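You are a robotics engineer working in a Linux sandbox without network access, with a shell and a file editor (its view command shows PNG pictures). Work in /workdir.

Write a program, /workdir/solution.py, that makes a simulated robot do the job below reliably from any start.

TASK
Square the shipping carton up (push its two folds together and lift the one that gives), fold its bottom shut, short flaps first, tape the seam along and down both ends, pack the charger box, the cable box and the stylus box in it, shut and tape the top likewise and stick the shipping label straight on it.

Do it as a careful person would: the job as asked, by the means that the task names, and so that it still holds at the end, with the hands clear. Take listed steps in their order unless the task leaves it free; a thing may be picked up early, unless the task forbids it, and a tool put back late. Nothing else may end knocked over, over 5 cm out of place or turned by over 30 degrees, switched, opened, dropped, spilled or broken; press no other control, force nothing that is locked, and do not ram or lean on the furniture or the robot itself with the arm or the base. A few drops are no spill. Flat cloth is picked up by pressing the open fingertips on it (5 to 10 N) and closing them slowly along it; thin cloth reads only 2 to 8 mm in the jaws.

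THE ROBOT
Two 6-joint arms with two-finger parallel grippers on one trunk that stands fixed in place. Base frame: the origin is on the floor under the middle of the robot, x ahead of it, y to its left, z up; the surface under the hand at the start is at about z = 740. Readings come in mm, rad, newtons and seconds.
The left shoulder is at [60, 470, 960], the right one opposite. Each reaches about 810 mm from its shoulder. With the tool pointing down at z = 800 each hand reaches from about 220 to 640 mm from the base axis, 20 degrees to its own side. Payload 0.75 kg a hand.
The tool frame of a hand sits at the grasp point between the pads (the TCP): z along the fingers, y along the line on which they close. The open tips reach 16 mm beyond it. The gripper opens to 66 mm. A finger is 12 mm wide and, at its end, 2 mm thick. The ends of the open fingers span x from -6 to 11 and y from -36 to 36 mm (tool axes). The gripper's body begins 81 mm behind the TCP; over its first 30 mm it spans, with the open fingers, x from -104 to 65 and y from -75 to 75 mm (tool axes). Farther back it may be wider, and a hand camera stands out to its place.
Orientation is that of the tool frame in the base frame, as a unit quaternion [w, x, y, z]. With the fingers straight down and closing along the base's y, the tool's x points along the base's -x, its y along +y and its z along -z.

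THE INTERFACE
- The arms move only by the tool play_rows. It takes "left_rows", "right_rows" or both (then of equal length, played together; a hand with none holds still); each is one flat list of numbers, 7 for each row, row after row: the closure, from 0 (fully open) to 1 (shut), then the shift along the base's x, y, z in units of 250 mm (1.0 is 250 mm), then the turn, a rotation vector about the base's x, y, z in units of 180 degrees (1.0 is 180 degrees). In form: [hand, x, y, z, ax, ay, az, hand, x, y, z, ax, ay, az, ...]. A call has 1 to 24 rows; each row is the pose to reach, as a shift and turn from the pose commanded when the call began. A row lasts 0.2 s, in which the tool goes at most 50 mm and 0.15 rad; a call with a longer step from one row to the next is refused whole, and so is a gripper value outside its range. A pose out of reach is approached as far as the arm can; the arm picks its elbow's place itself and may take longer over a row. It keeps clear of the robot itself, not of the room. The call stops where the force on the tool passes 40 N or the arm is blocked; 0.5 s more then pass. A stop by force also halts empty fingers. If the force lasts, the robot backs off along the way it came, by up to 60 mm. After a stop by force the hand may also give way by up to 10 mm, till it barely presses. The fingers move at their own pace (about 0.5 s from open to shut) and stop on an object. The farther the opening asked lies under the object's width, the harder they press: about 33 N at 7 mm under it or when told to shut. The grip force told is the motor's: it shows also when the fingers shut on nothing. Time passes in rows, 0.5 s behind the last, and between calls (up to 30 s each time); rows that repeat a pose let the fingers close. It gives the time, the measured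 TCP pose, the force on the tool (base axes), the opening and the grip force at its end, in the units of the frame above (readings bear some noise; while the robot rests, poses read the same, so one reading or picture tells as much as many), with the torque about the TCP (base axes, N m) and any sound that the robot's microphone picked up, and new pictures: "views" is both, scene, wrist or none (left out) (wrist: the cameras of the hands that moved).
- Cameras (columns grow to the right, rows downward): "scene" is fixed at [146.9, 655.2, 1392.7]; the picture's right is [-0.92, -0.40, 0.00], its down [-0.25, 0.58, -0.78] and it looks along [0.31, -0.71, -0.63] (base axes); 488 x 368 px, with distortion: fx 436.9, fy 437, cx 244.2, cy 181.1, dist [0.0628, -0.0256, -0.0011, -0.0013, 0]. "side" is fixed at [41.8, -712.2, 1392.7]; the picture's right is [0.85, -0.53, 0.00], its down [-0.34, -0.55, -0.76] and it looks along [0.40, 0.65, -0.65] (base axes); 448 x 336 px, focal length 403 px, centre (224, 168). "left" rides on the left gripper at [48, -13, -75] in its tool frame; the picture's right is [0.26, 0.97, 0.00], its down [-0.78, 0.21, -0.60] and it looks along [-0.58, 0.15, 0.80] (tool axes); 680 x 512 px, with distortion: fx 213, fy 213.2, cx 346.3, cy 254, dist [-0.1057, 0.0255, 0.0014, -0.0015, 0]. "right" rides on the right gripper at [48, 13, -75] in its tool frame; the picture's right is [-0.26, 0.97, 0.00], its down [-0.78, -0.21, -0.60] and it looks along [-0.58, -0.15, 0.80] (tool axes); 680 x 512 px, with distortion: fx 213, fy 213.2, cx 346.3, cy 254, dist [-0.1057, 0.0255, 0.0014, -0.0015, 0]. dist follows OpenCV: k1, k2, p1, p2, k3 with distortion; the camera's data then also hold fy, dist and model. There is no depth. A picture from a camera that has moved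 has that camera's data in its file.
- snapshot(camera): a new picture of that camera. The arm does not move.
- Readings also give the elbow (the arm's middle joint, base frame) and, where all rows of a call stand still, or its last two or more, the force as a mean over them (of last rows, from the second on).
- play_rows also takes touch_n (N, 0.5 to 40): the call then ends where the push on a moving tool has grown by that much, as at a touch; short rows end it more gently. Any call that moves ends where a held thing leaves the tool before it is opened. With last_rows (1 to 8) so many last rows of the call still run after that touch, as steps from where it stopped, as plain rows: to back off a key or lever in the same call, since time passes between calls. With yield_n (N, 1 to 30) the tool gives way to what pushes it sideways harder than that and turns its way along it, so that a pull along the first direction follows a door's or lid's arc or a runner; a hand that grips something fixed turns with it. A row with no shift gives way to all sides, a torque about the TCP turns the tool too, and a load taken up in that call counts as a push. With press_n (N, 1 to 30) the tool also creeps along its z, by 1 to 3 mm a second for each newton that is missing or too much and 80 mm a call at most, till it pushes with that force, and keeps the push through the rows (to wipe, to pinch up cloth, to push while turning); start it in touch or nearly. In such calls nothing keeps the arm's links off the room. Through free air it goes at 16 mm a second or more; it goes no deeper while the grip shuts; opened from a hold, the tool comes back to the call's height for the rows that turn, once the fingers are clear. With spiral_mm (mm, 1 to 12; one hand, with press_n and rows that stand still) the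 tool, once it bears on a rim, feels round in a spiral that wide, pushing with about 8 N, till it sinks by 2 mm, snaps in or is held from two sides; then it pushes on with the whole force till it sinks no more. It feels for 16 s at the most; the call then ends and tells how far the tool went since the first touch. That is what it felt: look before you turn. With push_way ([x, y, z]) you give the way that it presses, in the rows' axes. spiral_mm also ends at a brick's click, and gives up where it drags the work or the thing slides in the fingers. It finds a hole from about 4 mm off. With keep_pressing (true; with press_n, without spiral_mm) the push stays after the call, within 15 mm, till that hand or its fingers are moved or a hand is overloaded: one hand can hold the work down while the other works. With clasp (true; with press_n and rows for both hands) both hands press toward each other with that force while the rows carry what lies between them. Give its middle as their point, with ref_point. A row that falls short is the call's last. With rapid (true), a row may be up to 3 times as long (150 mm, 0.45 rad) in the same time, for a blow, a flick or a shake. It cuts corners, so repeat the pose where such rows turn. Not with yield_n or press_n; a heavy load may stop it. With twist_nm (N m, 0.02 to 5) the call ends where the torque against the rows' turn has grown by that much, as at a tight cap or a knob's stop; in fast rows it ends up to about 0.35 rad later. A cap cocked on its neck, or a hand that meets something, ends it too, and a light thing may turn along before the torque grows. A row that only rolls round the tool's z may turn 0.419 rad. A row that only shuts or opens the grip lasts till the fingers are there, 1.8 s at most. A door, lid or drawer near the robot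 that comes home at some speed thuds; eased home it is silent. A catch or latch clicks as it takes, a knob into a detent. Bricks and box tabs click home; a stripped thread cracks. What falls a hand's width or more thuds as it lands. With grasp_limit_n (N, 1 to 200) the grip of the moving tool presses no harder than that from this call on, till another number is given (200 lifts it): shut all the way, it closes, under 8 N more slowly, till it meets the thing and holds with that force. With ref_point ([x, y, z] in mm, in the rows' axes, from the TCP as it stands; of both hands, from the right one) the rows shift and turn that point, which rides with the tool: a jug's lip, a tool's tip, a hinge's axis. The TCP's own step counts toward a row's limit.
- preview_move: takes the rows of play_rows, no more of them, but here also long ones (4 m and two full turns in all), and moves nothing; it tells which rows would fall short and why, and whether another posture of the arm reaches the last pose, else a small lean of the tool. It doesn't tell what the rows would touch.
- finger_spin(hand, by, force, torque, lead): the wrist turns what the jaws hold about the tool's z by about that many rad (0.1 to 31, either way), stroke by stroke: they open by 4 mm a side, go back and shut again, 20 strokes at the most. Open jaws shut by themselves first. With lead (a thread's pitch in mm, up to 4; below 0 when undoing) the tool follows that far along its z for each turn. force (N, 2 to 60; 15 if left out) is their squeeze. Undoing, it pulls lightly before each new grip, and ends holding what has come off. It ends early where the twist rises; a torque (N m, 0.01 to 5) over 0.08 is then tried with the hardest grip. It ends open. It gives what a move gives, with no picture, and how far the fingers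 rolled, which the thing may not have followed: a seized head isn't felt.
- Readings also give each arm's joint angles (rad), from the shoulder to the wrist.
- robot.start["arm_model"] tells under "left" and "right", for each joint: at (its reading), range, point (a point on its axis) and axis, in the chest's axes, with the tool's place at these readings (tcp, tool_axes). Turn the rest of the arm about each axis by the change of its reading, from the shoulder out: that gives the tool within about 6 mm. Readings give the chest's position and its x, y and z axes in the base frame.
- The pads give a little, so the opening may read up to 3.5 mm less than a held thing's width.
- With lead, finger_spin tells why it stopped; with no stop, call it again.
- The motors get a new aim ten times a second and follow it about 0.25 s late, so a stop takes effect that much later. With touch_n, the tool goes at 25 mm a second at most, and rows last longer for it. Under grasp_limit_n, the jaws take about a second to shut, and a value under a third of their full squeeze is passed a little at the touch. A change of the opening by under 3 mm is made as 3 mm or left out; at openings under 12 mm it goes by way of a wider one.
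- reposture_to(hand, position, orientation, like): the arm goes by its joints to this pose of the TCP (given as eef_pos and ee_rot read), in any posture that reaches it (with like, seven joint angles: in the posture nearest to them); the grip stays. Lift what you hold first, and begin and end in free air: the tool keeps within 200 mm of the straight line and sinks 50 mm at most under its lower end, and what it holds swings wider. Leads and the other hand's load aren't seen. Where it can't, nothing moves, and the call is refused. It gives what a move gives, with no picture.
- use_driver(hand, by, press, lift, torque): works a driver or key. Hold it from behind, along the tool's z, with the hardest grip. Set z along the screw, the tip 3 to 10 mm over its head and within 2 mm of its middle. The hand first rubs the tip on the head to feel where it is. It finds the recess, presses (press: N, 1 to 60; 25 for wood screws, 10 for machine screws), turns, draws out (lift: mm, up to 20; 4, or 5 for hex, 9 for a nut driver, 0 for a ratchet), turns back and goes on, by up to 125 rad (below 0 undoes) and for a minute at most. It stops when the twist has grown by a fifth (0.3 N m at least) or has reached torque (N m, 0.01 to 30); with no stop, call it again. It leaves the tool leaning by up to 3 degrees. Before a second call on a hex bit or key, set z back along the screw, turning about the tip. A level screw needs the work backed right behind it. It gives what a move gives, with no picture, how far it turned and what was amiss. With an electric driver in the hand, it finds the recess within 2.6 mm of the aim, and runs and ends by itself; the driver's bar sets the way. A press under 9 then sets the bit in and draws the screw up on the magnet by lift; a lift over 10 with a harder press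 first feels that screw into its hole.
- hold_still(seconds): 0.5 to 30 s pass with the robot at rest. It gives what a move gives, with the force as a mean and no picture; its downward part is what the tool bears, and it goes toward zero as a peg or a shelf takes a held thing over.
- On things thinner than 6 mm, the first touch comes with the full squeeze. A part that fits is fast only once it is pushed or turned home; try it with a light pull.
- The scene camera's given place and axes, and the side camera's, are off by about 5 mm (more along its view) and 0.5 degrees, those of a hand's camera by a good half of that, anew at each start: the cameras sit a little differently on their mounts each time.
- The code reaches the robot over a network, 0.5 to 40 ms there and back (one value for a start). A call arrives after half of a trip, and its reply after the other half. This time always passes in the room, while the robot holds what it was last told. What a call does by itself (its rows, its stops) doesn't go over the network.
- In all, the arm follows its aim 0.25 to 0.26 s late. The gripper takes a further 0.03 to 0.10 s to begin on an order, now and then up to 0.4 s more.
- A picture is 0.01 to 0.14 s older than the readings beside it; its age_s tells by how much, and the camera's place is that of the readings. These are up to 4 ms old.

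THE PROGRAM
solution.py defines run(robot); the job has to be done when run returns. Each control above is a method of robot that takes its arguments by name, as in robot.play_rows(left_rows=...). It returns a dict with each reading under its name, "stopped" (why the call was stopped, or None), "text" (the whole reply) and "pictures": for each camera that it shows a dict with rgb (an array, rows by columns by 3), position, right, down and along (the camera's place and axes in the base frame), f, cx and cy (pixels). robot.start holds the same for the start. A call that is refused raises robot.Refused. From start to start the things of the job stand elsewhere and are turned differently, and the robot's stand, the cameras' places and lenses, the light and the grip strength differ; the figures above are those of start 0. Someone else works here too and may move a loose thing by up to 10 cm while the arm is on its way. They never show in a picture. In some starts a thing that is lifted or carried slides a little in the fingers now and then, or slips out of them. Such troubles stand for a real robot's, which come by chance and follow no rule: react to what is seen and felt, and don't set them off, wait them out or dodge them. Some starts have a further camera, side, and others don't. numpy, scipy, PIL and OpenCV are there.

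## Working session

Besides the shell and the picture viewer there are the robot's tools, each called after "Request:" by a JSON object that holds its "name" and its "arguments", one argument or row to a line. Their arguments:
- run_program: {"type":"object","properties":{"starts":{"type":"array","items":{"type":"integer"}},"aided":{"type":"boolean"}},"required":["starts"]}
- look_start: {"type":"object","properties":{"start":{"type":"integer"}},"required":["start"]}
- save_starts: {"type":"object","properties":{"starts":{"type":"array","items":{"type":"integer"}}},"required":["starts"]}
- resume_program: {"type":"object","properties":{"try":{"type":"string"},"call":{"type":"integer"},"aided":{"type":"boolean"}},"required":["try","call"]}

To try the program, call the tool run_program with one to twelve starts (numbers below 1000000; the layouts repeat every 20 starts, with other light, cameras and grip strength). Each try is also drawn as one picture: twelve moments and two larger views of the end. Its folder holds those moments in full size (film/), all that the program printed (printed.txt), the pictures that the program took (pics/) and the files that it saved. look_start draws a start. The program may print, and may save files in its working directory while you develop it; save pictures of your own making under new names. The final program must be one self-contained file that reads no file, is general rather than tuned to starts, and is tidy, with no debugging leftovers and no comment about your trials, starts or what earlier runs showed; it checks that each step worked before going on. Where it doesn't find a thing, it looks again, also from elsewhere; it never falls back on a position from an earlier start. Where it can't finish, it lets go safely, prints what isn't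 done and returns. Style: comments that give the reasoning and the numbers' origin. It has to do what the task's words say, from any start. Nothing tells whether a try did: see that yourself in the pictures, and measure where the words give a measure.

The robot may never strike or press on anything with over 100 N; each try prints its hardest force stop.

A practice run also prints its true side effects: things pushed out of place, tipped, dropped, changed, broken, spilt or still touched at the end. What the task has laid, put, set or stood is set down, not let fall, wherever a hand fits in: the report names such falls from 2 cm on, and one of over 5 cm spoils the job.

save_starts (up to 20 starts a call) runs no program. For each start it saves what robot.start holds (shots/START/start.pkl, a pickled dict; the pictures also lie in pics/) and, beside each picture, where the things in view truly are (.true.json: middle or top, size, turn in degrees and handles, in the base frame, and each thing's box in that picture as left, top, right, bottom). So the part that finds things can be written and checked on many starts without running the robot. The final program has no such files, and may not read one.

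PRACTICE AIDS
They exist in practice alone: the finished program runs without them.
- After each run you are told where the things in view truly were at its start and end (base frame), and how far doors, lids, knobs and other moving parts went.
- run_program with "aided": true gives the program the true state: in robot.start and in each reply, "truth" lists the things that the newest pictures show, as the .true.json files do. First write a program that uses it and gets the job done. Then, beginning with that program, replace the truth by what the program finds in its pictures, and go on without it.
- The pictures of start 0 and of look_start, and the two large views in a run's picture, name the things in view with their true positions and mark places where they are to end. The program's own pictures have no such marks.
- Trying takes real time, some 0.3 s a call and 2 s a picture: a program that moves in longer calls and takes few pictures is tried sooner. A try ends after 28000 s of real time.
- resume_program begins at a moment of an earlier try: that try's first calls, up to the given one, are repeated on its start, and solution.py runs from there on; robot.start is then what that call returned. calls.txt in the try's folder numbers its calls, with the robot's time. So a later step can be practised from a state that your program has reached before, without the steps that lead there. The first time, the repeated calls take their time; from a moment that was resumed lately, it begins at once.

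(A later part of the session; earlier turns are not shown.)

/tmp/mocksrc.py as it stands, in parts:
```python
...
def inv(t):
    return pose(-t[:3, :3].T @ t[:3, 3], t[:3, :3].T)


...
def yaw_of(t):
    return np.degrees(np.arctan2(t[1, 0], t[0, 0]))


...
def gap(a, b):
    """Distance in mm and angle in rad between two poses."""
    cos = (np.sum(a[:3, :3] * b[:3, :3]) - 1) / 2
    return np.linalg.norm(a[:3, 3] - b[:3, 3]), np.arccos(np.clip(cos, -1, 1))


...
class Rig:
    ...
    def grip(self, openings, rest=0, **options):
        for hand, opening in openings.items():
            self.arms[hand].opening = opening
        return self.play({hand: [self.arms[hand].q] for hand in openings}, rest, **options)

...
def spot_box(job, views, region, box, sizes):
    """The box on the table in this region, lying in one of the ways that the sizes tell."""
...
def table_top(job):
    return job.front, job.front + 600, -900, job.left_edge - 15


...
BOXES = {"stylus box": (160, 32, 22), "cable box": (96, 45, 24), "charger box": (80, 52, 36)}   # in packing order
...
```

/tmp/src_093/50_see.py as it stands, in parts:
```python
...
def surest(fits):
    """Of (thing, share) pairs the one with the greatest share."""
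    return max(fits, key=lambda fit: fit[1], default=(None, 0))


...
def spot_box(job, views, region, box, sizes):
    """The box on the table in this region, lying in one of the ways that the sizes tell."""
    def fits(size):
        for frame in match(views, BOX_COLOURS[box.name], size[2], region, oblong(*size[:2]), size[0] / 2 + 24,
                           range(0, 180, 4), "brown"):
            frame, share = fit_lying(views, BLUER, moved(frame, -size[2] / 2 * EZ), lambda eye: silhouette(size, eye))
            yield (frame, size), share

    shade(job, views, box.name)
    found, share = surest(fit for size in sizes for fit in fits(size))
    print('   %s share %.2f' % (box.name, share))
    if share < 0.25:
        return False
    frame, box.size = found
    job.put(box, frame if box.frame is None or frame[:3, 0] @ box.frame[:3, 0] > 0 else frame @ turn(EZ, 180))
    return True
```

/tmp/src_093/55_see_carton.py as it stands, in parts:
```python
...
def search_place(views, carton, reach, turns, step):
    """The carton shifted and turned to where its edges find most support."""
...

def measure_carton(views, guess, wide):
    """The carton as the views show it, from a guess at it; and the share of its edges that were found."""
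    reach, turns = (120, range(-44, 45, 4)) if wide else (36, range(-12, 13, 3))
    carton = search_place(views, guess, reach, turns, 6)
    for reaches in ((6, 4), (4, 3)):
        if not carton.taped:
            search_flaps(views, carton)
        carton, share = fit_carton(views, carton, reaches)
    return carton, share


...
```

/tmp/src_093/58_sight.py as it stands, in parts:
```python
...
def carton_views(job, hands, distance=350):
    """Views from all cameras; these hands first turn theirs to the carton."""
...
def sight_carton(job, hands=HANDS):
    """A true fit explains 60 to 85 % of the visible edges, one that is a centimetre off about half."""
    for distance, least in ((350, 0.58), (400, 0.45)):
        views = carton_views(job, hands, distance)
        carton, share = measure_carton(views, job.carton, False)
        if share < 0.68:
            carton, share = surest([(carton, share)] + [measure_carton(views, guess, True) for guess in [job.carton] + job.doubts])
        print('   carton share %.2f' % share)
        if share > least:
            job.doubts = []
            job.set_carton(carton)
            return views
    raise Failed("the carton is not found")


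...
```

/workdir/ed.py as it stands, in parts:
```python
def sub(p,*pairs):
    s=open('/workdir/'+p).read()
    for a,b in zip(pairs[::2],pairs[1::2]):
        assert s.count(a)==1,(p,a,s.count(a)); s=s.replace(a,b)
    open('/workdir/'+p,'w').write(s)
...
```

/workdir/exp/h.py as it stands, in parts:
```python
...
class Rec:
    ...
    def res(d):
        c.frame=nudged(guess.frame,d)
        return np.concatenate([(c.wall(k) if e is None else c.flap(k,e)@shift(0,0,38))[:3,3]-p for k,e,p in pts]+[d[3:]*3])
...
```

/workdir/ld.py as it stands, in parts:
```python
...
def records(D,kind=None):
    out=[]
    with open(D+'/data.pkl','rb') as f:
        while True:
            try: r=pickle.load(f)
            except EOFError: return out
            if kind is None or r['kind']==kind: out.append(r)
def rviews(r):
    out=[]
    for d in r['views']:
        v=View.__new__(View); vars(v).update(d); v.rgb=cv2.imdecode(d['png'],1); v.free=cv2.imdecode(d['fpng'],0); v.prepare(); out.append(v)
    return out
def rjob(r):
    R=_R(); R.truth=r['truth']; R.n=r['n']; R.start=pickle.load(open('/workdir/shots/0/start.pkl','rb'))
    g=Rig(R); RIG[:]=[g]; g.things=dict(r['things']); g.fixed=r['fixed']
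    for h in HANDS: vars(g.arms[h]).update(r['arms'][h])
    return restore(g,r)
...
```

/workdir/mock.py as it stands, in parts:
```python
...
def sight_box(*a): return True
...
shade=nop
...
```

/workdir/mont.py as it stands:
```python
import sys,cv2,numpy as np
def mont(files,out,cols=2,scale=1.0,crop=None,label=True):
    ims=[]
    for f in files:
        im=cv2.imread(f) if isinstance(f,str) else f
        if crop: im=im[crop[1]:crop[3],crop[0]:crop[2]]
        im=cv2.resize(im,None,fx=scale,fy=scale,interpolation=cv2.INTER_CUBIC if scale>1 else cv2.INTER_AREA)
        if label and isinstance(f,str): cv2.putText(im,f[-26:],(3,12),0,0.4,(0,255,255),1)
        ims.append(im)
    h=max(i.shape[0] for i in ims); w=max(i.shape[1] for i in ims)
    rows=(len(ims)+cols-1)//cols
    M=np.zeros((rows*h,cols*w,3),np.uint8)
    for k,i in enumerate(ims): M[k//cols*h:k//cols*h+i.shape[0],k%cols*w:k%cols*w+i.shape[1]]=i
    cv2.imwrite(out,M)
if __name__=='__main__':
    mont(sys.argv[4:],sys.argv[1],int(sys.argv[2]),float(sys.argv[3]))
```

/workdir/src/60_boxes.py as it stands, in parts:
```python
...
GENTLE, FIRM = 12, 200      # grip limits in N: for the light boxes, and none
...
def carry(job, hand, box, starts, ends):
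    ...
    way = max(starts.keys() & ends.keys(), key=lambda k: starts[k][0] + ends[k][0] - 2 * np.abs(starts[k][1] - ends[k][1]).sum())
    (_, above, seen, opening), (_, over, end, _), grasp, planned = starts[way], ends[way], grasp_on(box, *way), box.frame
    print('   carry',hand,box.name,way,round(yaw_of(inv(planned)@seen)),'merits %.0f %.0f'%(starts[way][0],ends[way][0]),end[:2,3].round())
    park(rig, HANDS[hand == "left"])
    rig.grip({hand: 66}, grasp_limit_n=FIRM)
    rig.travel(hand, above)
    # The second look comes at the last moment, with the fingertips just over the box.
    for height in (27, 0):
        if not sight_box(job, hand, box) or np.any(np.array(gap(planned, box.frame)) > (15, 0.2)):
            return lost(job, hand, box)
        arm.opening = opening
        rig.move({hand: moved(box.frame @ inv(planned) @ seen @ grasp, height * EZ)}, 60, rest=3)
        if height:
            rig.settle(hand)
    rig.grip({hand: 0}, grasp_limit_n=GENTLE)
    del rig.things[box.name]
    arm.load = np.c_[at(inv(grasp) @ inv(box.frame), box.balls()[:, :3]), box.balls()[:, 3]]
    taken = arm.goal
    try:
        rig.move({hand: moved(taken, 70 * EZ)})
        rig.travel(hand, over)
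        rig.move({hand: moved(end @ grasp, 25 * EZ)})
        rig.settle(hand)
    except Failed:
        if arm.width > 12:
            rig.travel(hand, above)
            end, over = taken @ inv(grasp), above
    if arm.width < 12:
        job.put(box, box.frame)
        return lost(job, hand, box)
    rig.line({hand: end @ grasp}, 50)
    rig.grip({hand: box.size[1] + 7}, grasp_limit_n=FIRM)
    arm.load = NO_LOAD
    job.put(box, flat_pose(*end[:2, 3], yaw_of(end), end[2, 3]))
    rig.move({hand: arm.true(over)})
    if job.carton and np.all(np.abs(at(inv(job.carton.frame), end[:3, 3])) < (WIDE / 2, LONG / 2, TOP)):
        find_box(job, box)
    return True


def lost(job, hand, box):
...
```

```bash
cd /workdir && cat src/20_motion.py
```

```text
# ----------------------------------------------------------------------- arms
# The readings come from the motors. What truly holds differs from them by a fixed offset in each
# joint and a shift of the arm's foot, and the hand's camera sits a little off its place. All poses
# in the task's steps are true ones; Arm converts.

ROW_UNITS = vec(250, 250, 250, np.pi, np.pi, np.pi)
STICTION = vec(3, 10, 7.5, 4, 4, 3) / 1000       # rad that each joint trails its command, measured
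SAG = vec(0, 67, 15, 85, 85, 0) / 1e6            # rad for each mm of lever, measured
NO_LOAD = np.zeros((0, 4))


class Arm:
    def __init__(self, hand):
        self.hand = hand
        self.error = np.zeros(15)     # joint offsets (6), shift of the foot (3), camera mount (6)
        self.friction = STICTION
        self.opening = 66.0
        self.load = NO_LOAD           # balls round what the hand holds, in the tool frame

    def read(self, reply):
        w, x, y, z = reply[self.hand + "_ee_rot"]
        self.reading = pose(reply[self.hand + "_eef_pos"], Rotation.from_quat([x, y, z, w]).as_matrix())
        self.joints = np.array(reply[self.hand + "_joint angles"])[[0, 1, 3, 4, 5, 6]]
        self.force = np.array(reply[self.hand + "_force"])
        self.width = reply[self.hand + "_opening"]

    def forget(self):
        """At the start and after a stop the rows count from the command that holds the arm where it is."""
        self.q, self.way = self.joints, np.zeros(6)
        self.sent = self.command(self.q)

    def true(self, q, error=None):
        error = self.error if error is None else error
        return moved(forward(self.hand, q + error[:6]), error[6:9])

    @property
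    def tool(self):
        """Where the tool truly is."""
        return self.true(self.joints) @ inv(forward(self.hand, self.joints)) @ self.reading

    @property
    def goal(self):
        """Where the tool was last told to be."""
        return self.true(self.q)

    def solve(self, tool, flip):
        return inverse(self.hand, moved(tool, -self.error[6:9]), flip) - self.error[:6]

    def trace(self, poses, q):
        """Joint angles along the poses, going on from q; angles run on past their limits."""
        path = []
        for tool in poses:
            both = [self.solve(tool, flip) for flip in (False, True)]
            both = [q + wrap(b - q, 2 * np.pi) for b in both]
            q = min(both, key=lambda b: np.abs(b - q).sum())
            path.append(q)

    def command(self, q, blocked=False, trim=0):
        """The pose to ask for so that the joints, which trail and sag, come to q; blocked ones do not turn."""
        if not blocked:
            self.way = np.clip(self.way + (q - self.q) / 0.002, -1, 1)
        self.q = q
        # Sag and the shoulder's friction grow with the lever (mm) of the weight beyond each joint.
        tool, axes, points = chain(self.hand, q)
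        middles = np.tile((points[3] + tool[:3, 3]) / 2, (6, 1))
        middles[1] = 0.35 * points[2] + 0.4 * points[3] + 0.25 * tool[:3, 3]
        lever = (np.cross(middles - points, -EZ) * axes).sum(1)
        self.friction = STICTION + vec(0, 23e-6, 0, 0, 0, 0) * np.abs(lever)
        return forward(self.hand, q + self.way * self.friction - SAG * lever + trim)

    def balls(self, q, opening=None):
        """Balls (x, y, z, radius) that cover the arm, its hand and its load."""
        half = (self.opening if opening is None else opening) / 2
        tool, _, points = chain(self.hand, q + self.error[:6])
        fingers = [(x, s * (half + y), z, r) for s in (-1, 1) for x, y, z, r in FINGER]
        local = np.vstack([fingers, BODY, (48, 13 * SIDE[self.hand], -80, 21), self.load])
        links = [points[3] + s * (points[2] - points[3]) for s in np.linspace(0, 1, 7)] + [(points[1] + points[2]) / 2]
        centres = np.vstack([at(tool, local[:, :3]), links]) + self.error[6:9]
        return np.c_[centres, np.r_[local[:, 3], 40, 40, 42, 42, 42, 45, 55, 55]]


# The gripper as balls in the tool frame, from the task sheet and from the hands' views of each other.
FINGER = [(2, 1, 12, 4), (3, 3, 0, 7), (5, 7, -18, 12), (8, 12, -42, 20), (6, 14, -68, 22)]
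BODY = [(-5, y, -100, 26) for y in (-56, -28, 0, 28, 56)] + [
    (-55, 0, -108, 28), (-82, 0, -108, 27), (0, 0, -135, 40), (0, 0, -170, 40)]


def block(frame, size, centre=(0, 0, 0)):
    """An obstacle: the inverse of its pose and half its size."""
    return inv(frame @ pose(centre)), np.asarray(size, float) / 2


def clearance(balls, blocks, others=None):
    """The least gap between the balls and the blocks or the other balls."""
    frames, halves = np.array([b[0] for b in blocks]), np.array([b[1] for b in blocks])
    out = np.abs(balls[:, :3] @ frames[:, :3, :3].transpose(0, 2, 1) + frames[:, None, :3, 3]) - halves[:, None]
    gaps = np.linalg.norm(np.maximum(out, 0), axis=2) + np.minimum(out.max(2), 0) - balls[:, 3]
    if others is None:
        return gaps.min()
    apart = np.linalg.norm(balls[:, None, :3] - others[:, :3], axis=2) - balls[:, 3:] - others[:, 3]
    return min(gaps.min(), apart.min())


def slack(path):
    """How far the joints stay from their limits, in rad."""
    return min((path - LIMITS[:, 0]).min(), (LIMITS[:, 1] - path).min())


def densify(waypoints, mm, rad):
    """Straight lines through the waypoints ({hand: poses}) in steps that all hands take together."""
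    lists = list(waypoints.values())
    out = [[] for _ in lists]
    for i in range(1, len(lists[0])):
        steps = int(max(max(np.divide(gap(w[i - 1], w[i]), (mm, rad))) for w in lists)) + 1
        for rows, w in zip(out, lists):
            rows += [blend(w[i - 1], w[i], (k + 1) / steps) for k in range(steps)]
    return dict(zip(waypoints, out))


def between(a, b, rad):
    steps = int(np.abs((b - a) * (2, 2, 1.5, 1, 1, 0.7)).max() / rad) + 1
    return [a + (b - a) * (k + 1) / steps for k in range(steps)]


def find_way(start, goal, free):
    """Joint waypoints from start to goal by two random trees that grow together (RRT-Connect)."""
    def open_line(a, b):
        return all(free(q) for q in between(a, b, 0.05))

    if open_line(start, goal):
        return [start, goal]
    random = np.random.default_rng(0)
    trees = [[[start]], [[goal]]]
    for round_ in range(1500):
        spread = vec(0.4, 0.5, 0.5, 0.6, 0.6, 0.6) * (0.5 + round_ / 150)
        target = start + (goal - start) * random.uniform(-0.1, 1.1) + random.normal(size=6) * spread
        target = np.clip(target, LIMITS[:, 0] + 0.1, LIMITS[:, 1] - 0.1)
        ends = []
        for tree in trees[::1 if round_ % 2 else -1]:
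            branch = min(tree, key=lambda b: np.abs(b[-1] - target).sum())
            reached = list(itertools.takewhile(free, between(branch[-1], target, 0.05)))
            if not reached:
                break
            tree.append(branch + [reached[-1]])
            ends.append(reached[-1])
            target = reached[-1]
        if len(ends) == 2 and np.allclose(*ends):
            way = trees[0][-1] + trees[1][-1][-2::-1]
            way = [start] + [q for a, b in zip(way, way[1:]) for q in between(a, b, 0.3)]
            short = [0]
            while short[-1] < len(way) - 1:
                short.append(next((k for k in range(len(way) - 1, short[-1] + 1, -1)
                                   if open_line(way[short[-1]], way[k])), short[-1] + 1))
            return [way[k] for k in short]
    raise Failed("no free way for the arm")


class Rig:
    """Both arms, and the things that they have to keep clear of."""

    def __init__(self, robot):
        self.robot = robot
        self.arms = {hand: Arm(hand) for hand in HANDS}
        self.fixed = {name: View(picture).camera for name, picture in robot.start["pictures"].items() if name not in HANDS}
        self.take(robot.start)
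        for arm in self.arms.values():
            arm.forget()
        # The robot's platform has its top at z = 833 and its front at x = 175; commands lead the hand by up to 9 mm.
        self.things = {"table": [block(shift(400, 0, TABLE - 100), (3000, 3000, 200))],
                       "robot": [block(shift(0, 0, 815), (368, 1240, 40))]
                       + [block(pose(shoulder(h)), (190, 190, 200), (0, 0, -60)) for h in HANDS]}

    def take(self, reply):
        self.reply = reply
        for arm in self.arms.values():
            arm.read(reply)

    def other(self, hand):
        return self.arms[HANDS[hand == "left"]]

    def blocks(self, ignore=()):
        return [b for name, group in self.things.items() if name not in ignore for b in group]

    def room(self, hand, q, ignore=(), opening=None):
        """The gap between this arm at q and all else."""
        arm, other = self.arms[hand], self.other(hand)
        room = clearance(arm.balls(q, opening)[:-2], self.blocks(ignore), None if "arm" in ignore else other.balls(other.q))
        if room < 30:
            # The robot keeps clear of its own body by its readings, errors and all.
            as_read = arm.balls(q - arm.error[:6], opening)[:-2] - np.r_[arm.error[6:9], 0]
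            room = min(room, clearance(as_read, self.things["robot"]))
        return room

    def play(self, paths, rest=0, blocked=False, **options):
        """Run joint paths of equal length. False if the robot stopped on the way."""
        return self.send({hand: [self.arms[hand].command(q, blocked) for q in paths[hand]] for hand in paths}, rest, **options)

    def send(self, commands, rest=0, **options):
        arms = [self.arms[hand] for hand in commands]
        rows = densify({arm.hand: [arm.sent] + commands[arm.hand] for arm in arms}, 48, 0.145)
        rows = {hand: poses + poses[-1:] * rest for hand, poses in rows.items()}
        for first in range(0, len(rows[arms[0].hand]), 24):
            part = {a.hand + "_rows": [float(x) for t in rows[a.hand][first:first + 24]
                                       for x in (1 - a.opening / 66, *offset(a.sent, t) / ROW_UNITS)] for a in arms}
            self.take(self.robot.play_rows(**part, **options))
            if self.reply["stopped"]:
                for arm in self.arms.values():
                    arm.forget()
                return False
            if "out of reach" in self.reply["text"]:
                # The call has ended at a pose that is not told; a move to where it is makes it known.
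                for arm in arms:
                    arm.forget()
                    with contextlib.suppress(self.robot.Refused):
                        self.reposture(arm.hand, arm.joints)
                return False
            for arm in arms:
                arm.sent = rows[arm.hand][first:first + 24][-1]
        return True

    def line(self, waypoints, speed=100, rest=0, **options):
        """Straight lines through true poses ({hand: pose or poses}), at about this speed in mm/s."""
        waypoints = {hand: [self.arms[hand].goal] + list(np.reshape(w, (-1, 4, 4))) for hand, w in waypoints.items()}
        paths = {hand: self.arms[hand].trace(poses, self.arms[hand].q)
                 for hand, poses in densify(waypoints, speed / 5, min(speed / 1200, 0.12)).items()}
        if min(slack(path) for path in paths.values()) < -0.01:
            raise Failed("a move lies out of the arm's reach")
        return self.play(paths, rest, **options)

    def settle(self, *hands, within=1.5, tries=3):
        """Take out what the joints still lack; only for hands that touch nothing."""
        for _ in range(tries):
            commands = {}
            for arm in (a for a in map(self.arms.get, hands) if gap(a.tool, a.goal)[0] > within):
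                # Friction swallows small reversals, so a joint that went too far backs off and comes the same way again.
                q, lack = arm.q, arm.q - arm.trace([arm.tool], arm.q)[0]
                again = (np.abs(lack) > 0.001) & (lack * arm.way < np.abs(lack))
                back = arm.command(q - np.where(arm.way < 0, -0.005, 0.005) * again, trim=lack)
                commands[arm.hand] = [back] * 3 + [arm.command(q, trim=lack)]
            if not commands or not self.send(commands):
                return
            # Rows are relative, so counting from the plain command keeps the correction for later moves.
            for arm in map(self.arms.get, commands):
                arm.sent = arm.command(arm.q)

    def insist(self, *hands):
        """Ask once more for what soft joints under load have not given."""
        arms = [self.arms[hand] for hand in hands]
        self.move({a.hand: moved(a.goal, np.clip(a.goal[:3, 3] - a.tool[:3, 3], -18, 18)) for a in arms}, 60)

    def grip(self, openings, rest=0, **options):
        for hand, opening in openings.items():
            self.arms[hand].opening = opening
        return self.play({hand: [self.arms[hand].q] for hand in openings}, rest, **options)

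    def rate(self, hand, poses, ignore=(), opening=None, enough=15):
        """The better wrist posture for a run of poses: (merit, first joint angles, least gap)."""
        arm = self.arms[hand]
        poses = [poses[0]] + densify({hand: poses}, 25, 0.15)[hand]
        best = (-np.inf, None, -np.inf)
        for flip in (False, True):
            path = arm.trace(poses, arm.solve(poses[0], flip))
            spare = slack(path)
            if spare < 0.03 or np.abs(path[:, 4]).min() < 0.12:
                continue
            gap_ = min(self.room(hand, q, ignore, opening) for q in path)
            # A straight wrist swings round fast, so it costs merit, as do joints near their ends.
            swing = np.abs(np.diff(path[:, 3])).max(initial=0)
            merit = (min(gap_, enough) + 30 * min(spare, 0.25) - 60 * max(swing - 0.25, 0)
                     - 0.5 * np.abs(path[0] - arm.q).sum() - 2 * max(np.abs(path[:, 3]).max() - 1.6, 0))
            best = max(best, (merit, path[0], gap_), key=lambda b: b[0])
        return best

    def best(self, hand, runs, ignore=(), opening=None, enough=15):
        """Of several runs of poses the best one's number, its first joint angles and its least gap."""
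        rated = [self.rate(hand, run, ignore, opening, enough) for run in runs]
        k = max(range(len(runs)), key=lambda k: rated[k][0])
        return k, rated[k][1], rated[k][2]

    def approach(self, hand, runs, ignore=(), least=0, opening=None):
        """Go to where the best of the runs begins; gives its number."""
        k, q, gap_ = self.best(hand, runs, ignore, opening)
        print("   approach", hand, k, "of", len(runs), "gap %.0f" % gap_, q)
        if gap_ < least:
            raise Failed("the %s hand has no room" % hand)
        self.travel(hand, q)
        self.settle(hand)
        return k

    def move(self, waypoints, speed=100, rest=0, **options):
        """A line that nothing should stop."""
        if not self.line(waypoints, speed, rest, **options):
            raise Failed("a move was stopped (%s)" % (self.reply["stopped"] or "out of reach"))

    def travel(self, hand, goal, ignore=(), margin=30):
        """Go to joint angles, or to a pose, round all that is known to stand in the way."""
        arm = self.arms[hand]
        if np.ndim(goal) == 2:
            goal = self.rate(hand, [goal], ignore)[1]
            if goal is None:
                raise Failed("a place lies out of the arm's reach")
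        if np.abs(goal - arm.q).max() < 0.01:
            return
        ends = [(arm.true(q), self.room(hand, q, ignore)) for q in (arm.q, goal)]

        def free(q):
            # The margin narrows toward an end that is itself close to something.
            tool = arm.true(q)
            need = min(margin, *(gap_ - 2 + 0.15 * gap(tool, end)[0] for end, gap_ in ends))
            return self.room(hand, q, ignore) >= need

        way = find_way(arm.q, goal, free)
        path = [q for a, b in zip(way, way[1:]) for q in between(a, b, 0.11)]
        # Poses do not tell the wrist which way to bend on from straight; there it goes by its joints.
        straight = ndimage.binary_dilation([abs(q[4]) < 0.15 for q in path])
        for by_joints, run in itertools.groupby(zip(straight, path), key=lambda s: s[0]):
            run = [q for _, q in run]
            if not (all(self.reposture(hand, q) for q in run[::-6][::-1]) if by_joints else self.play({hand: run})):
                raise Failed("the %s arm did not get through" % hand)

    def reposture(self, hand, q):
        arm, tool = self.arms[hand], forward(hand, q)
        x, y, z, w = Rotation.from_matrix(tool[:3, :3]).as_quat()
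        self.take(self.robot.reposture_to(hand=hand, position=tool[:3, 3].tolist(), orientation=[w, x, y, z],
                                          like=np.insert(q, 2, 0).tolist()))
        for stopped in self.arms.values() if self.reply["stopped"] else [arm]:
            stopped.forget()
        arm.sent = arm.reading
        return not self.reply["stopped"]
```

```bash
cd /workdir && cat > /tmp/fb.py <<'E'
import sys; sys.path.insert(0,'/workdir')
from ld import *
import io,contextlib,multiprocessing as mp
def one(D):
    out=[]
    try: RR=records(D,'find_box')
    except Exception as e: return out
    for r in RR[:8]:
        name=r['args'][0]
        if len(r['views'])<6: continue
        job=rjob(r); V=rviews(r)[-8:]; box=job.boxes[name]; t=r['truth'].get(name)
        l,w,h=BOXES[name]; res=[]
        for size in [(l,w,h),(l,h,w)]+[(w,h,l)]*(l<100):
            s=io.StringIO()
            with contextlib.redirect_stdout(s): spot_box(job,V,table_top(job),box,[size])
            res.append(s.getvalue().split()[-1])
        out.append((D[5:],r['n'],name,res,round(2*(t['centre'][2]-740)) if t else None,(h,w,l)))
    return out
with mp.Pool(6) as p:
    for o in p.map(one,sorted(glob.glob('runs/08[4-9]*')+glob.glob('runs/09*'))):
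        for x in o: print(*x)
E
nproc; timeout 560 python3 /tmp/fb.py
```

```text
2
089_start5 113 stylus box ['0.57', '0.44'] 22 (22, 32, 160)
090_start2 106 stylus box ['0.49', '0.04'] 22 (22, 32, 160)
090_start4 100 stylus box ['0.51', '0.08'] 22 (22, 32, 160)
091_start27 708 stylus box ['0.49', '0.37'] 22 (22, 32, 160)
092_start21 629 charger box ['0.79', '0.62', '0.28'] 36 (36, 52, 80)
092_start34 532 stylus box ['0.57', '0.41'] 22 (22, 32, 160)
092_start34 567 stylus box ['0.54', '0.33'] 22 (22, 32, 160)
093_start22 126 charger box ['0.75', '0.43', '0.24'] 36 (36, 52, 80)
093_start22 183 charger box ['0.86', '0.49', '0.34'] 36 (36, 52, 80)
093_start22 792 charger box ['0.89', '0.50', '0.24'] 36 (36, 52, 80)
093_start23 965 stylus box ['0.51', '0.44'] 22 (22, 32, 160)
093_start24 1371 cable box ['0.93', '0.48', '0.21'] 24 (24, 45, 96)
093_start26 559 stylus box ['0.62', '0.47'] 22 (22, 32, 160)
094_start24 565 stylus box ['0.43', '0.40'] 22 (22, 32, 160)
094_start24 597 stylus box ['0.43', '0.36'] 22 (22, 32, 160)
094_start24 629 stylus box ['0.45', '0.37'] 22 (22, 32, 160)
094_start24 661 stylus box ['0.49', '0.35'] 22 (22, 32, 160)
094_start24 693 stylus box ['0.44', '0.40'] 22 (22, 32, 160)
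094_start24 725 stylus box ['0.47', '0.41'] 22 (22, 32, 160)
094_start24 766 stylus box ['0.47', '0.41'] 22 (22, 32, 160)
094_start24 807 stylus box ['0.46', '0.39'] 22 (22, 32, 160)
094_start37 86 stylus box ['0.47', '0.45'] 22 (22, 32, 160)
```

```bash
cd /workdir && cp -r src /tmp/src_096 && cat > /tmp/e.py <<'E'
import sys; sys.path.insert(0,'/workdir')
from ed import *
sub('src/60_boxes.py','''        if not sight_box(job, hand, box) or np.any(np.array(gap(planned, box.frame)) > (15, 0.2)):
            return lost(job, hand, box)
''','''        seen_again = sight_box(job, hand, box)
        # A camera that sees only one end of the box may misplace it by 20 mm along its length.
        off = inv(planned) @ box.frame
        if not seen_again or np.any(np.abs([*off[:2, 3], yaw_of(off)]) > (25, 15, 12)):
            return lost(job, hand, box)
''','''    except Failed:
        if arm.width > 12:
''','''    except Failed:
        # Empty fingers take a second to shut.
        rig.grip({hand: 0}, rest=6)
        if arm.width > 12:
''','''rig.grip({hand: box.size[1] + 7}, grasp_limit_n=FIRM)''','''rig.grip({hand: min(arm.width + 8, 66)}, grasp_limit_n=FIRM)''')
sub('src/50_see.py','''lying in one of the ways that the sizes tell."""''','''lying in one of the ways that the sizes tell; the first is likeliest."""''',
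'''            yield (frame, size), share
''','''            yield (frame, size), share * (1 if size == sizes[0] else 0.85)
''')
sub('src/55_see_carton.py','''def measure_carton(views, guess, wide):
    """The carton as the views show it, from a guess at it; and the share of its edges that were found."""
    reach, turns = (120, range(-44, 45, 4)) if wide else (36, range(-12, 13, 3))
    carton = search_place(views, guess, reach, turns, 6)
''','''def measure_carton(views, guess, reach):
    """The carton as the views show it within reach of a guess; and the share of its edges that were found."""
    carton = search_place(views, guess, reach, range(-44, 45, 4) if reach > 40 else range(-12, 13, 3), 6)
''')
sub('src/58_sight.py','''    for distance, least in ((350, 0.58), (400, 0.45)):
        views = carton_views(job, hands, distance)
        carton, share = measure_carton(views, job.carton, False)
        if share < 0.68:
            carton, share = surest([(carton, share)] + [measure_carton(views, guess, True) for guess in [job.carton] + job.doubts])
''','''    for distance, reach, least in ((350, 120, 0.58), (400, 270, 0.45)):
        views = carton_views(job, hands, distance)
        carton, share = measure_carton(views, job.carton, 36)
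        if share < 0.68:
            carton, share = surest([(carton, share)] + [measure_carton(views, guess, reach) for guess in [job.carton] + job.doubts])
''')
E
python3 /tmp/e.py; grep -n "measure_carton" src/*.py exp/*.py mock.py | cut -c1-150; awk '/== 2/,0' runs/094_start23/out.txt | cut -c1-200 | head -20
cat > /tmp/sc.py <<'E'
import sys; sys.path.insert(0,'/workdir')
from ld import *
import time
R=records('runs/094_start23','sight_carton')
for r in R[1:4]:
    job=rjob(r); V=rviews(r)[-4:]; shade(job,V,'carton','flaps','worked flaps')
    t=r['truth']['shipping carton inside']; print(r['n'],len(r['views']),t.get('centre'),job.carton.frame[:3,3],len(r['doubts']))
    for reach in (120,270):
        t0=time.time(); c,s=measure_carton(V,job.carton,reach); print('  ',reach,c.frame[:3,3],yaw_of(c.frame),s,time.time()-t0)
E
python3 /tmp/sc.py
```

```text
src/55_see_carton.py:55:def measure_carton(views, guess, reach):
src/58_sight.py:91:        carton, share = measure_carton(views, job.carton, 36)
src/58_sight.py:93:            carton, share = surest([(carton, share)] + [measure_carton(views, guess, reach) for guess in [job.carton] + job.doubts]
exp/t_carton.py:8:        c,share=measure_carton(V,[job.carton.changed(skew=k) for k in (0,-8)],False); e=offset(t.frame,c.frame)
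== 2 standing it up
   approach right 5 of 8 gap 8 [ 1.5  0.3  2.4 -1.5  1.3  1.1]
   carton share 0.77
#168 sight_carton [ 353. -239.  817.] y1 err [-3 -1  0  0  0  0] skew -12 (-12) [-6  1 -2 -1] ([-8  2 -2  0])
   approach right 5 of 8 gap 4 [ 1.9  0.1  2.7 -1.4  1.3  1.3]
   carton share 0.28
   carton share 0.34
Trouble with standing it up: the carton is not found.
#194 TROUBLE Failed('the carton is not found') work_at:2594 stand_up:1779 g:2747 sight_carton:1365
#194  l[ 388   74 1176] e[-1  0  1] F[ 7 -8  1] w0 r[ 388 -497 1173] e[ 0  0 -2] F[-9  6 -8] w24 C [ 473 -200  866] y-84 t90 wall 80,80 b:1,0,0,-9 t:0?,0?,1?,0?
   carton share 0.32
   carton share 0.35
Trouble with standing it up: the carton is not found.
#211 TROUBLE Failed('the carton is not found') work_at:2593 g:2747 sight_carton:1365
#211  l[ 386   74 1176] e[-2  0  1] F[ 4 -5 -2] w14 r[ 315 -485 1171] e[ 1  0 -3] F[-5  5 -8] w38 C [ 473 -200  866] y-84 t90 wall 80,80 b:1,0,0,-9 t:0?,0?,1?,0?
   carton share 0.29
   carton share 0.33
Trouble with standing it up: the carton is not found.
#228 TROUBLE Failed('the carton is not found') work_at:2593 g:2747 sight_carton:1365
#228  l[ 387   74 1174] e[-2  0  0] F[ 2 -3 -3] w28 r[ 315 -485 1172] e[ 1  0 -2] F[-6  6 -8] w52 C [ 473 -200  866] y-84 t90 wall 80,80 b:1,0,0,-9 t:0?,0?,1?,0?
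168 4 None [ 398.  -212.   866.5] 1
   120 [ 282.8 -200.6  866.5] -34.86722358946748 0.18738049713193117 3.1633222103118896
   270 [ 155.6 -386.   866.5] -30.546201138785054 0.26174496644295303 14.494013786315918
194 8 None [ 398.  -212.   866.5] 1
   120 [ 296.  -171.   866.5] -30.77940575529034 0.24352331606217617 2.9589107036590576
   270 [ 546.4 -206.4  866.5] 5.620791035363204 0.7090909090909091 14.795869588851929
211 8 None [ 398.  -212.   866.5] 1
   120 [ 284.1 -236.   866.5] -33.67026326774508 0.21481481481481482 2.8491322994232178
   270 [ 546.5 -206.3  866.5] 5.725233540830256 0.7032258064516129 14.437240839004517
```

```bash
cd /workdir && awk '/== 1/,0' runs/094_start30/out.txt | cut -c1-210 | head -50; for d in runs/09[2-4]*; do echo -n "$d: "; awk '/== 1/,/== 2/' $d/out.txt | grep -E "^#[0-9]+ (free|134)|sight_carton" | sed -E 's/.* (free|134) .* r\[([^]]*)\] e\[([^]]*)\] F\[([^]]*)\].* C \[([^]]*)\] y(-?[0-9]+) .* wall ([0-9]+).*/\1 e[\3] F[\4] C[\5] W\7/; s/.*skew (-?[0-9]+) \((-?[0-9]+)\).*/skew \2/' | tr -s ' ' | tr '\n' '|' | cut -c1-200; echo; done
```

```text
== 1 squaring the carton
site [ 385. -212.] flat [ 473.4 -224.7] 36.59610564264003 place [ 410. -250.] 10.0 2.0182371825995347
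   carry left stylus box (0, 1) 0 merits 15 15 [380. 260.]
   stylus box share 0.65
#73 sight_box err -8 3 0.2 (160, 32, 22)
   stylus box share 0.59
#78 sight_box err -9 2 0.1 (160, 32, 22)
   approach right 9 of 64 gap 26 [0.6 1.  0.9 0.2 0.7 1.3]
  #97 SLID cable box [607.0, -70.0, 752.0] -26.0 -> [571.0, -71.0, 752.0] -27.0 since 96
   cable box share 0.91
#99 sight_box err 8 3 0.4 (96, 45, 24)
   approach right 9 of 64 gap 19 [0.6 0.8 1.2 0.2 0.6 1.3]
  #103 SLID cable box [571.0, -71.0, 752.0] -27.0 -> [544.0, -53.0, 752.0] -28.0 since 102
   cable box share 0.90
#105 sight_box err 8 4 0.5 (96, 45, 24)
   approach right 9 of 64 gap 19 [0.7 0.8 1.3 0.1 0.5 1.4]
  #108 SLID cable box [544.0, -53.0, 752.0] -28.0 -> [578.0, -74.0, 752.0] -27.0 since 107
   cable box share 0.91
#110 sight_box err 7 3 -0.4 (96, 45, 24)
   carry right cable box (45, -1) 25 merits -0 13 [340.   0.]
   cable box share 0.80
#113 sight_box err 8 2 0.1 (96, 45, 24)
   cable box share 0.83
#116 sight_box err 8 2 -0.2 (96, 45, 24)
   carry left cable box (0, -1) 0 merits 15 11 [440. 200.]
   cable box share 0.86
#128 sight_box err 8 0 -0.0 (96, 45, 24)
   cable box share 0.86
#133 sight_box err 9 1 0.1 (96, 45, 24)
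   flat share 0.82
#148 sight_flat err 7 -5 0.3
   flat [ 472.9 -225. ] 37.3
   approach right 0 of 1 gap 8 [ 0.3  1.   0.7  0.1  1.1 -0.2]
  #154 SLID shipping carton [419.0, -165.0, 742.0] -53.0 -> [449.0, -146.0, 742.0] -89.0 since 153
   flat share 0.90
#159 sight_flat err 8 -1 -0.1
   flat [ 457.9 -221.8] 0.9
   approach right 0 of 1 gap 65 [ 1.   0.8  1.2 -0.1  1.2  1.1]
  #163 SLID shipping carton [449.0, -146.0, 742.0] -89.0 -> [440.0, -164.0, 742.0] -81.0 since 162
   flat share 0.87
#168 sight_flat err 8 -2 0.5
   flat [ 460.  -238.7] 9.5
   approach right 0 of 4 gap 144 [ 0.5  0.5  1.6 -0.   1.   2. ]
  #181 SLID shipping carton [440.0, -164.0, 742.0] -81.0 -> [413.0, -172.0, 742.0] -84.0 since 180
   flat share 0.89
#188 sight_flat err 8 -1 0.2
   flat [ 423.8 -248.3] 5.2
   approach right 0 of 1 gap 41 [ 0.7  0.9  1.  -0.1  0.9  0.3]
   flat share 0.89
#199 sight_flat err 8 -1 -0.0
runs/092_start20: 
runs/092_start21: free e[ 8 -2 6] F[-2 -5 3] C[ 325 -222 742] W102|134 e[ 7 -1 4] F[-7 -8 9] C[ 324 -225 742] W135|skew -9|skew -1|skew -1|skew -1|

runs/092_start22: 
runs/092_start23: 
runs/092_start24: 
runs/092_start26: 
runs/092_start29: free e[ 0 -2 -1] F[ 0 -4 -6] C[ 343 -287 749] W114|134 e[2 1 2] F[-8 -7 10] C[ 350 -267 742] W135|skew -7|skew 0|skew 0|skew 0|

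runs/092_start30: 
runs/092_start32: free e[ 4 -5 4] F[-2 -6 -2] C[ 444 -262 742] W104|134 e[4 3 3] F[-7 -3 4] C[ 446 -254 742] W134|skew -7|skew 3|skew 3|skew 3|

runs/092_start34: free e[ 3 -1 5] F[-11 -10 7] C[398 -98 744] W104|134 e[3 1 3] F[-2 -5 6] C[398 -98 742] W135|skew -9|skew 2|skew 2|skew 2|

runs/093_start20: free e[4 0 5] F[-8 -9 8] C[ 379 -104 742] W101|134 e[1 1 3] F[-6 -6 2] C[ 375 -108 742] W134|skew -8|skew 3|skew 3|skew 3|

runs/093_start22: free e[ 6 -2 7] F[-4 -5 2] C[ 386 -202 742] W102|134 e[6 0 6] F[-7 -7 7] C[ 391 -203 742] W135|skew -9|skew -0|skew -0|skew -0|

runs/093_start23: free e[ 5 -5 6] F[-11 -11 8] C[ 446 -189 744] W101|134 e[3 2 3] F[-7 -4 3] C[ 442 -191 742] W134|skew -8|

runs/093_start24: free e[ 1 -2 5] F[-7 -4 -1] C[ 367 -198 742] W104|134 e[1 1 3] F[-8 -6 5] C[ 369 -193 742] W135|skew -9|skew -0|skew -0|skew -0|

runs/093_start26: free e[ 2 -1 5] F[-1 -2 -2] C[ 375 -258 742] W102|134 e[2 0 3] F[-8 -4 6] C[ 375 -260 742] W135|skew -8|skew 3|skew 3|skew 3|

runs/093_start30: free e[ 2 -3 4] F[ 0 -4 -2] C[ 401 -178 742] W103|134 e[1 3 3] F[-8 -4 3] C[ 400 -172 742] W134|skew -8|skew 2|skew 2|skew 2|

runs/093_start35: free e[ 3 -3 7] F[-10 -10 10] C[ 365 -251 744] W101|134 e[2 1 4] F[-7 -7 9] C[ 362 -258 742] W135|skew -8|

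runs/094_start23: free e[ 7 -6 6] F[-12 -11 10] C[ 446 -187 744] W100|134 e[5 1 4] F[-7 -4 3] C[ 441 -191 742] W134|skew -8|

runs/094_start24: free e[ 1 -1 5] F[-7 -4 1] C[ 366 -197 742] W104|134 e[2 1 4] F[-8 -6 6] C[ 368 -194 742] W135|skew -8|skew 2|skew 2|skew 2|

runs/094_start30: free e[ 4 -5 4] F[ 0 -8 0] C[ 398 -181 743] W105|134 e[ 1 7 11] F[-6 -2 10] C[ 385 -102 742] W110|skew -31|free e[-1 -2 0] F[-10 -7 0] C[379 -73 742] W52|134 e[ 0 -1 2] F[-4 -4 3] C[375 -48 742] W42|s

runs/094_start35: skew -88|skew -88|skew -88|skew -88|skew -88|skew -88|

runs/094_start36: free e[ 2 -6 6] F[-4 -7 -1] C[ 462 -242 742] W101|134 e[1 1 3] F[-10 -4 4] C[ 463 -241 742] W135|skew -7|skew 3|skew 3|skew 3|

runs/094_start37: free e[ 3 -1 6] F[-3 -4 -2] C[ 399 -178 742] W103|134 e[2 3 4] F[-12 -8 4] C[ 399 -177 742] W135|skew -7|skew 3|skew 3|skew 3|

runs/094_start38: free e[ 6 -7 6] F[-7 -8 0] C[ 462 -193 744] W102|134 e[2 3 3] F[-9 -4 4] C[ 459 -190 742] W135|skew -9|skew 2|skew 2|skew 2|
```

```bash
cd /workdir && cat exp/h.py | cut -c1-260 | head -120; awk '/== 1/,0' runs/094_start30/out.txt | cut -c1-230 | sed -n 51,90p
```

```text
import pickle,sys,json,time
np.set_printoptions(precision=1,suppress=True,linewidth=200)
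class Rec:
    def __init__(s,robot): s.robot=robot; s.start=robot.start; s.log=[]; s.n=0; s.truth={}; s.upd(robot.start); s.Refused=robot.Refused
    def upd(s,r):
        for t in r.get('truth') or []:
            o=s.truth.get(t['name'])
            if o and RIG and t['name'] in('shipping carton','red tape gun','shipping label','label feeder','leaflet',*BOXES) and np.linalg.norm(np.subtract(t['centre'],o['centre']))>15 and abs(t['centre'][2]-o['centre'][2])<3 and 'right_eef_pos' in r and min(r
            s.truth[t['name']]=dict(t,n=s.n)
    def __getattr__(s,k):
        def f(**a):
            r=getattr(s.robot,k)(**a); s.n+=1; s.upd(r); d=dict(r); d.pop('pictures',None); d['n']=s.n; d['call']=k
            if RIG: d['err']={h:RIG[0].arms[h].error.copy() for h in HANDS}
            s.log.append(d)
            if r.get('stopped'): print('  #%d STOP'%s.n,r['stopped'])
            for l in r['text'].split('\n'):
                if ('reach' in l or not l.startswith(('t:','heard','left','right','chest','truth','stopped','stops so far'))) and l.strip() and k!='snapshot': print('  #%d'%s.n,l[:200])
            return r
        return f
RIG=[]
def DOWN(*p): return aim(p,-EZ,EY)
def st(tag=''):
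    g=RIG[0]; T=g.robot.truth; o='#%d %s'%(g.robot.n,tag)
    for h in HANDS:
        a=g.arms[h]; e=offset(a.goal,a.tool); o+=f" {h[0]}{a.tool[:3,3].round().astype(int)} e{e[:3].round().astype(int)} F{a.force.round().astype(int)} w{a.width:.0f}"
    c=T.get('shipping carton'); P='shipping carton '
    w=lambda n: '%d'%T[P+n]['now']+('' if T[P+n]['n']==g.robot.n else '?') if P+n in T else '-'
    if c: o+=f" C {np.array(c['centre']).astype(int)} y{c['yaw']:.0f} t{c['tilt']}{'' if c['n']==g.robot.n else '?'} wall {w('left wall')},{w('right wall')}"+''.join(' '+e[0]+':'+','.join(w(s+' '+e+' flap') for s in('left','right','front','back')) for e in('bo
    print(o)
def snap(*cams):
    for c in cams or ('scene',): RIG[0].robot.snapshot(camera=c)
def save(**k):
    g=RIG[0]; pickle.dump(dict(k,arms={h:dict(vars(g.arms[h])) for h in HANDS},things=g.things,fixed=g.fixed,n=g.robot.n+BASE[0],truth=g.robot.truth),open('state_%d.pkl'%(g.robot.n+BASE[0]),'wb')); print('saved at',g.robot.n+BASE[0])
BASE=[0]
def run(robot):
    R=Rec(robot); R.start=dict(R.start,pictures=R.start.get('pictures') or {}); g=Rig(R); RIG.append(g); so=sys.stdout; sys.stdout=open('out.txt','w'); S={}
    if STATE:
        S=pickle.loads(STATE); g.things=S['things']; g.fixed=S.get('fixed',g.fixed); BASE[0]=S['n']
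        for k,t in S['truth'].items(): R.truth.setdefault(k,dict(t,n=-1))
        for h in HANDS:
            vars(g.arms[h]).update(S['arms'][h])
            if 'trim' in S['arms'][h]: del g.arms[h].trim; g.arms[h].sent=g.arms[h].command(g.arms[h].q)
    try: main(g,S)
    except Exception:
        import traceback; traceback.print_exc(file=sys.stdout); print('EXC',file=so)
    finally: sys.stdout.close(); sys.stdout=so; pickle.dump(R.log,open('log.pkl','wb'))
def tpose(name):
    t=RIG[0].robot.truth[name]; return flat_pose(t['centre'][0],t['centre'][1],t['yaw'],t['centre'][2])
def direction(heading,dip): return (turn(EZ,heading)@turn(EY,dip))[:3,0]
def sr(tag=''):
    g=RIG[0]; a=g.arms['right']; e=offset(a.goal,a.tool); print(f"#{g.robot.n} {tag} r{a.tool[:3,3].round().astype(int)} e{e[:3].round().astype(int)} {np.degrees(e[3:]).round()} F{a.force.round().astype(int)} w{a.width:.1f}")
def flat_now():
    return tpose('shipping carton')@turn(EZ,90)@shift(0,-75,-2)
NAMES={NEAR:'front',FAR:'back',LEFT:'left',RIGHT:'right'}
def true_carton(guess,flipped=False,back=1):
    "fit the carton to the truth of the newest reply"
    R=RIG[0].robot; T={k[16:]:t for k,t in R.truth.items() if k.startswith('shipping carton') and t['n']>R.n-back}
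    names={NEAR:'back',FAR:'front',LEFT:'left',RIGHT:'right'} if flipped else NAMES; ends=('top','bottom') if flipped else('bottom','top')
    c=Carton(guess.frame,guess.skew); c.flaps=guess.flaps.copy(); pts=[]
    for k,n in names.items():
        w='' if n=='front' else n+' wall'
        if w in T:
            pts.append((k,None,T[w]['centre']))
            if w: c.skew=(90-T[w]['now'] if n=='back' else T[w]['now']-90)*(-1 if flipped else 1)
        for e in(0,1):
            f='%s %s flap'%(n,ends[e])
            if f in T: c.flaps[e,k]=T[f]['now']; pts.append((k,e,T[f]['centre']))
    def res(d):
        c.frame=nudged(guess.frame,d)
        return np.concatenate([(c.wall(k) if e is None else c.flap(k,e)@shift(0,0,38))[:3,3]-p for k,e,p in pts]+[d[3:]*3])
    fit=optimize.least_squares(res,np.zeros(6)); r=res(fit.x); c.misfit=np.abs(r).max()
    return c
def cs(c,tag='',flipped=False,back=1):
    g=RIG[0]; c=true_carton(c,flipped,back); o='#%d %s'%(g.robot.n,tag)
    for h in HANDS:
        a=g.arms[h]; e=offset(a.goal,a.tool); o+=f" {h[0]} e{e[:3].round().astype(int)} F{a.force.round().astype(int)}"
    print(o,'C',c.frame[:3,3].round().astype(int),np.degrees(rotvec(c.frame)).round().astype(int),'skew %.0f'%c.skew,c.flaps.round().astype(int).tolist(),'mf%.0f'%c.misfit); return c
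def true_gun():
    t=RIG[0].robot.truth['red tape gun']; c=np.array(t['centre'],float); h=np.array(t['handles'][0],float); d=unit(c-h)
    z=unit(np.cross(d,RIG[0].arms['right'].tool[:3,1])); x=turn(z,-10.6)[:3,:3]@d; R=np.column_stack([x,np.cross(z,x),z])
    return pose((c+h-R@(-93.5,-17.5,0))/2,R)
def ts(c,tag='',flipped=False):
    g=RIG[0]; heard=g.reply.get('heard'); c=true_carton(c,flipped); G=inv(c.frame)@true_gun(); a=g.arms['right']; e=offset(a.goal,a.tool)
    print('#%d'%g.robot.n,tag,'roller',(at(G,(142,-50,0))-(0,0,52.25)).round(),'phi %.0f lean %.0f'%(np.degrees(np.arctan2(G[1,0],-G[2,0])),np.degrees(np.arcsin(G[0,0]))),'play %.0f'%np.degrees(np.arcsin((inv(a.tool)@true_gun())[1,0])),'e',e[:3].round(),'C',c.
    return c
   flat [ 417.4 -248.8] 10.0
   approach left 8 of 16 gap 26 [ 1.1  0.7  1.6 -1.3  0.2 -0.1]
   approach right 0 of 2 gap 79 [-0.1  0.4  1.8  0.5  1.2 -0.5]
   ready [  -0.6 -201.5    6.8]
#210  l[375 -58 751] e[ 1 -4  6] F[-3  6  8] w0 r[ 452 -426  777] e[ 0  0 -2] F[12  0 -7] w66 C [ 397 -177  742] y-80 t0 wall 2,2 b:0,0,0,0 t:0,0,0?,0
   pushed [   3.2 -189.7   12.8] up 0.0 apart 372.5 inward 22
#215  l[386 -61 751] e[10  3  6] F[-6 20 14] w0 r[ 453 -413  782] e[  7 -24  -1] F[ 16 -22  -6] w66 C [ 399 -180  742] y-80 t0 wall 4,4 b:0,0,0,0 t:0,0,0?,0
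   lifted [   3.2 -175.9   67.9] apart 364.7 inward 15
#217 23 l[386 -61 751] e[10  3  6] F[-5 17 13] w0 r[ 451 -402  839] e[  5 -15   2] F[ -2 -13  -2] w66 C [ 399 -180  742] y-80 t0 wall 26,26 b:0,0,0,0 t:0,0,0?,0
#218 82 l[384 -60 751] e[9 3 6] F[ 6 -3  1] w0 r[ 432 -288  930] e[ 4 -1  4] F[14 -1  3] w66 C [ 400 -180  742] y-80 t0 wall 87,87 b:0,0,0,0 t:0,0,0?,0
#219 free l[373 -39 751] e[ 2  1 -4] F[ 4 -7 -9] w0 r[ 423 -240  924] e[ 4 -5  4] F[ 0 -8  0] w66 C [ 398 -181  743] y-79 t1 wall 105,105 b:0,0,0,0 t:0,0,0?,0
  #222 SLID shipping carton [397.0, -166.0, 742.0] -80.0 -> [385.0, -102.0, 742.0] -80.0 since 221
#223 134 l[ 314  373 1115] e[-1  1  0] F[ 3 -2 -4] w0 r[ 406 -149  888] e[ 1  7 11] F[-6 -2 10] w66 C [ 385 -102  742] y-80 t0 wall 110,110 b:0?,0,0,0 t:0,0,0,0
  #224 SLID shipping carton [385.0, -102.0, 742.0] -80.0 -> [377.0, -64.0, 742.0] -80.0 since 223
   carton share 0.87
#230 sight_carton [ 391. -103.  807.] y10 err [ 8  0 -1  0  0  0] skew -32 (-31) [ 0  0 -8 -1] ([0 0 0 0])
   approach left 9 of 16 gap -0 [ 1.   0.4  2.1  0.2 -0.2  1.3]
   approach right 0 of 2 gap 140 [ 0.2  0.2  1.8  0.8  1.3 -0.2]
#241 82 l[364  51 751] e[ 2 -3  5] F[-4  7  8] w0 r[ 408 -177  926] e[ 0 -2  1] F[-10  -6   2] w66 C [379 -73 742] y-80 t0 wall 52,52 b:0,0,0,0 t:0,0,0,0
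#242 free l[357  75 757] e[-1 -1  1] F[  6 -10  -9] w0 r[ 399 -125  919] e[-1 -2  0] F[-10  -7   0] w66 C [379 -73 742] y-80 t0 wall 52,52 b:0,0,0,0 t:0,0,0,0
  #246 SLID shipping carton [379.0, -73.0, 742.0] -80.0 -> [375.0, -48.0, 742.0] -80.0 since 245
#247 134 l[ 322  368 1132] e[ 6 -4 16] F[ 2 -1 -3] w0 r[386 -46 878] e[ 0 -1  2] F[-4 -4  3] w66 C [375 -48 742] y-80 t0 wall 42,42 b:0,0?,0,0 t:0,0,0,0
   carton share 0.82
#254 sight_carton [ 391. -103.  793.] y10 err [7 0 0 0 0 0] skew -49 (-48) [  0   2 -14   6] ([  0   0 -14   0])
   approach left 9 of 16 gap -5 [ 1.   0.4  2.1  0.2 -0.2  1.4]
Trouble with squaring the carton: the left hand has no room.
#255 TROUBLE Failed('the left hand has no room') work_at:2594 square:2548 open_up:1739 approach:458
#255  l[ 363  165 1076] e[ 4 -7 10] F[-2  1  1] w0 r[ 355 -332 1065] e[-3 -3  0] F[ 5  0 -1] w66 C [374 -48 742] y-80 t0 wall 41,41 b:0,0,0?,0 t:0,0,0?,0
   carton share 0.87
#266 sight_carton [ 392. -103.  793.] y10 err [8 0 0 0 0 0] skew -48 (-48) [  0   0 -15   5] ([  0   0 -15   0])
   approach left 9 of 16 gap -6 [ 1.   0.4  2.1  0.2 -0.2  1.4]
Trouble with squaring the carton: the left hand has no room.
#267 TROUBLE Failed('the left hand has no room') work_at:2594 square:2548 open_up:1739 approach:458
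#267  l[ 367  138 1056] e[ 4 -5 15] F[ 1 -1  5] w0 r[ 362 -362 1040] e[-1 -4 -1] F[0 0 5] w66 C [374 -48 742] y-80 t0 wall 41,41 b:0,0,0?,0 t:0,0,0?,0
   carton share 0.88
#278 sight_carton [ 392. -103.  793.] y10 err [ 8  0 -1  0  0  0] skew -49 (-48) [0 0 1 6] ([0 0 1 0])
   approach left 9 of 16 gap -6 [ 1.   0.4  2.1  0.2 -0.2  1.4]
Trouble with squaring the carton: the left hand has no room.
#279 TROUBLE Failed('the left hand has no room') work_at:2594 square:2548 open_up:1739 approach:458
#279  l[ 371  141 1056] e[ 7 -2 16] F[2 1 6] w0 r[ 365 -360 1040] e[ 2 -2 -1] F[2 0 4] w66 C [374 -48 742] y-80 t0 wall 41,41 b:0,0,0?,0 t:0,0,0?,0
```

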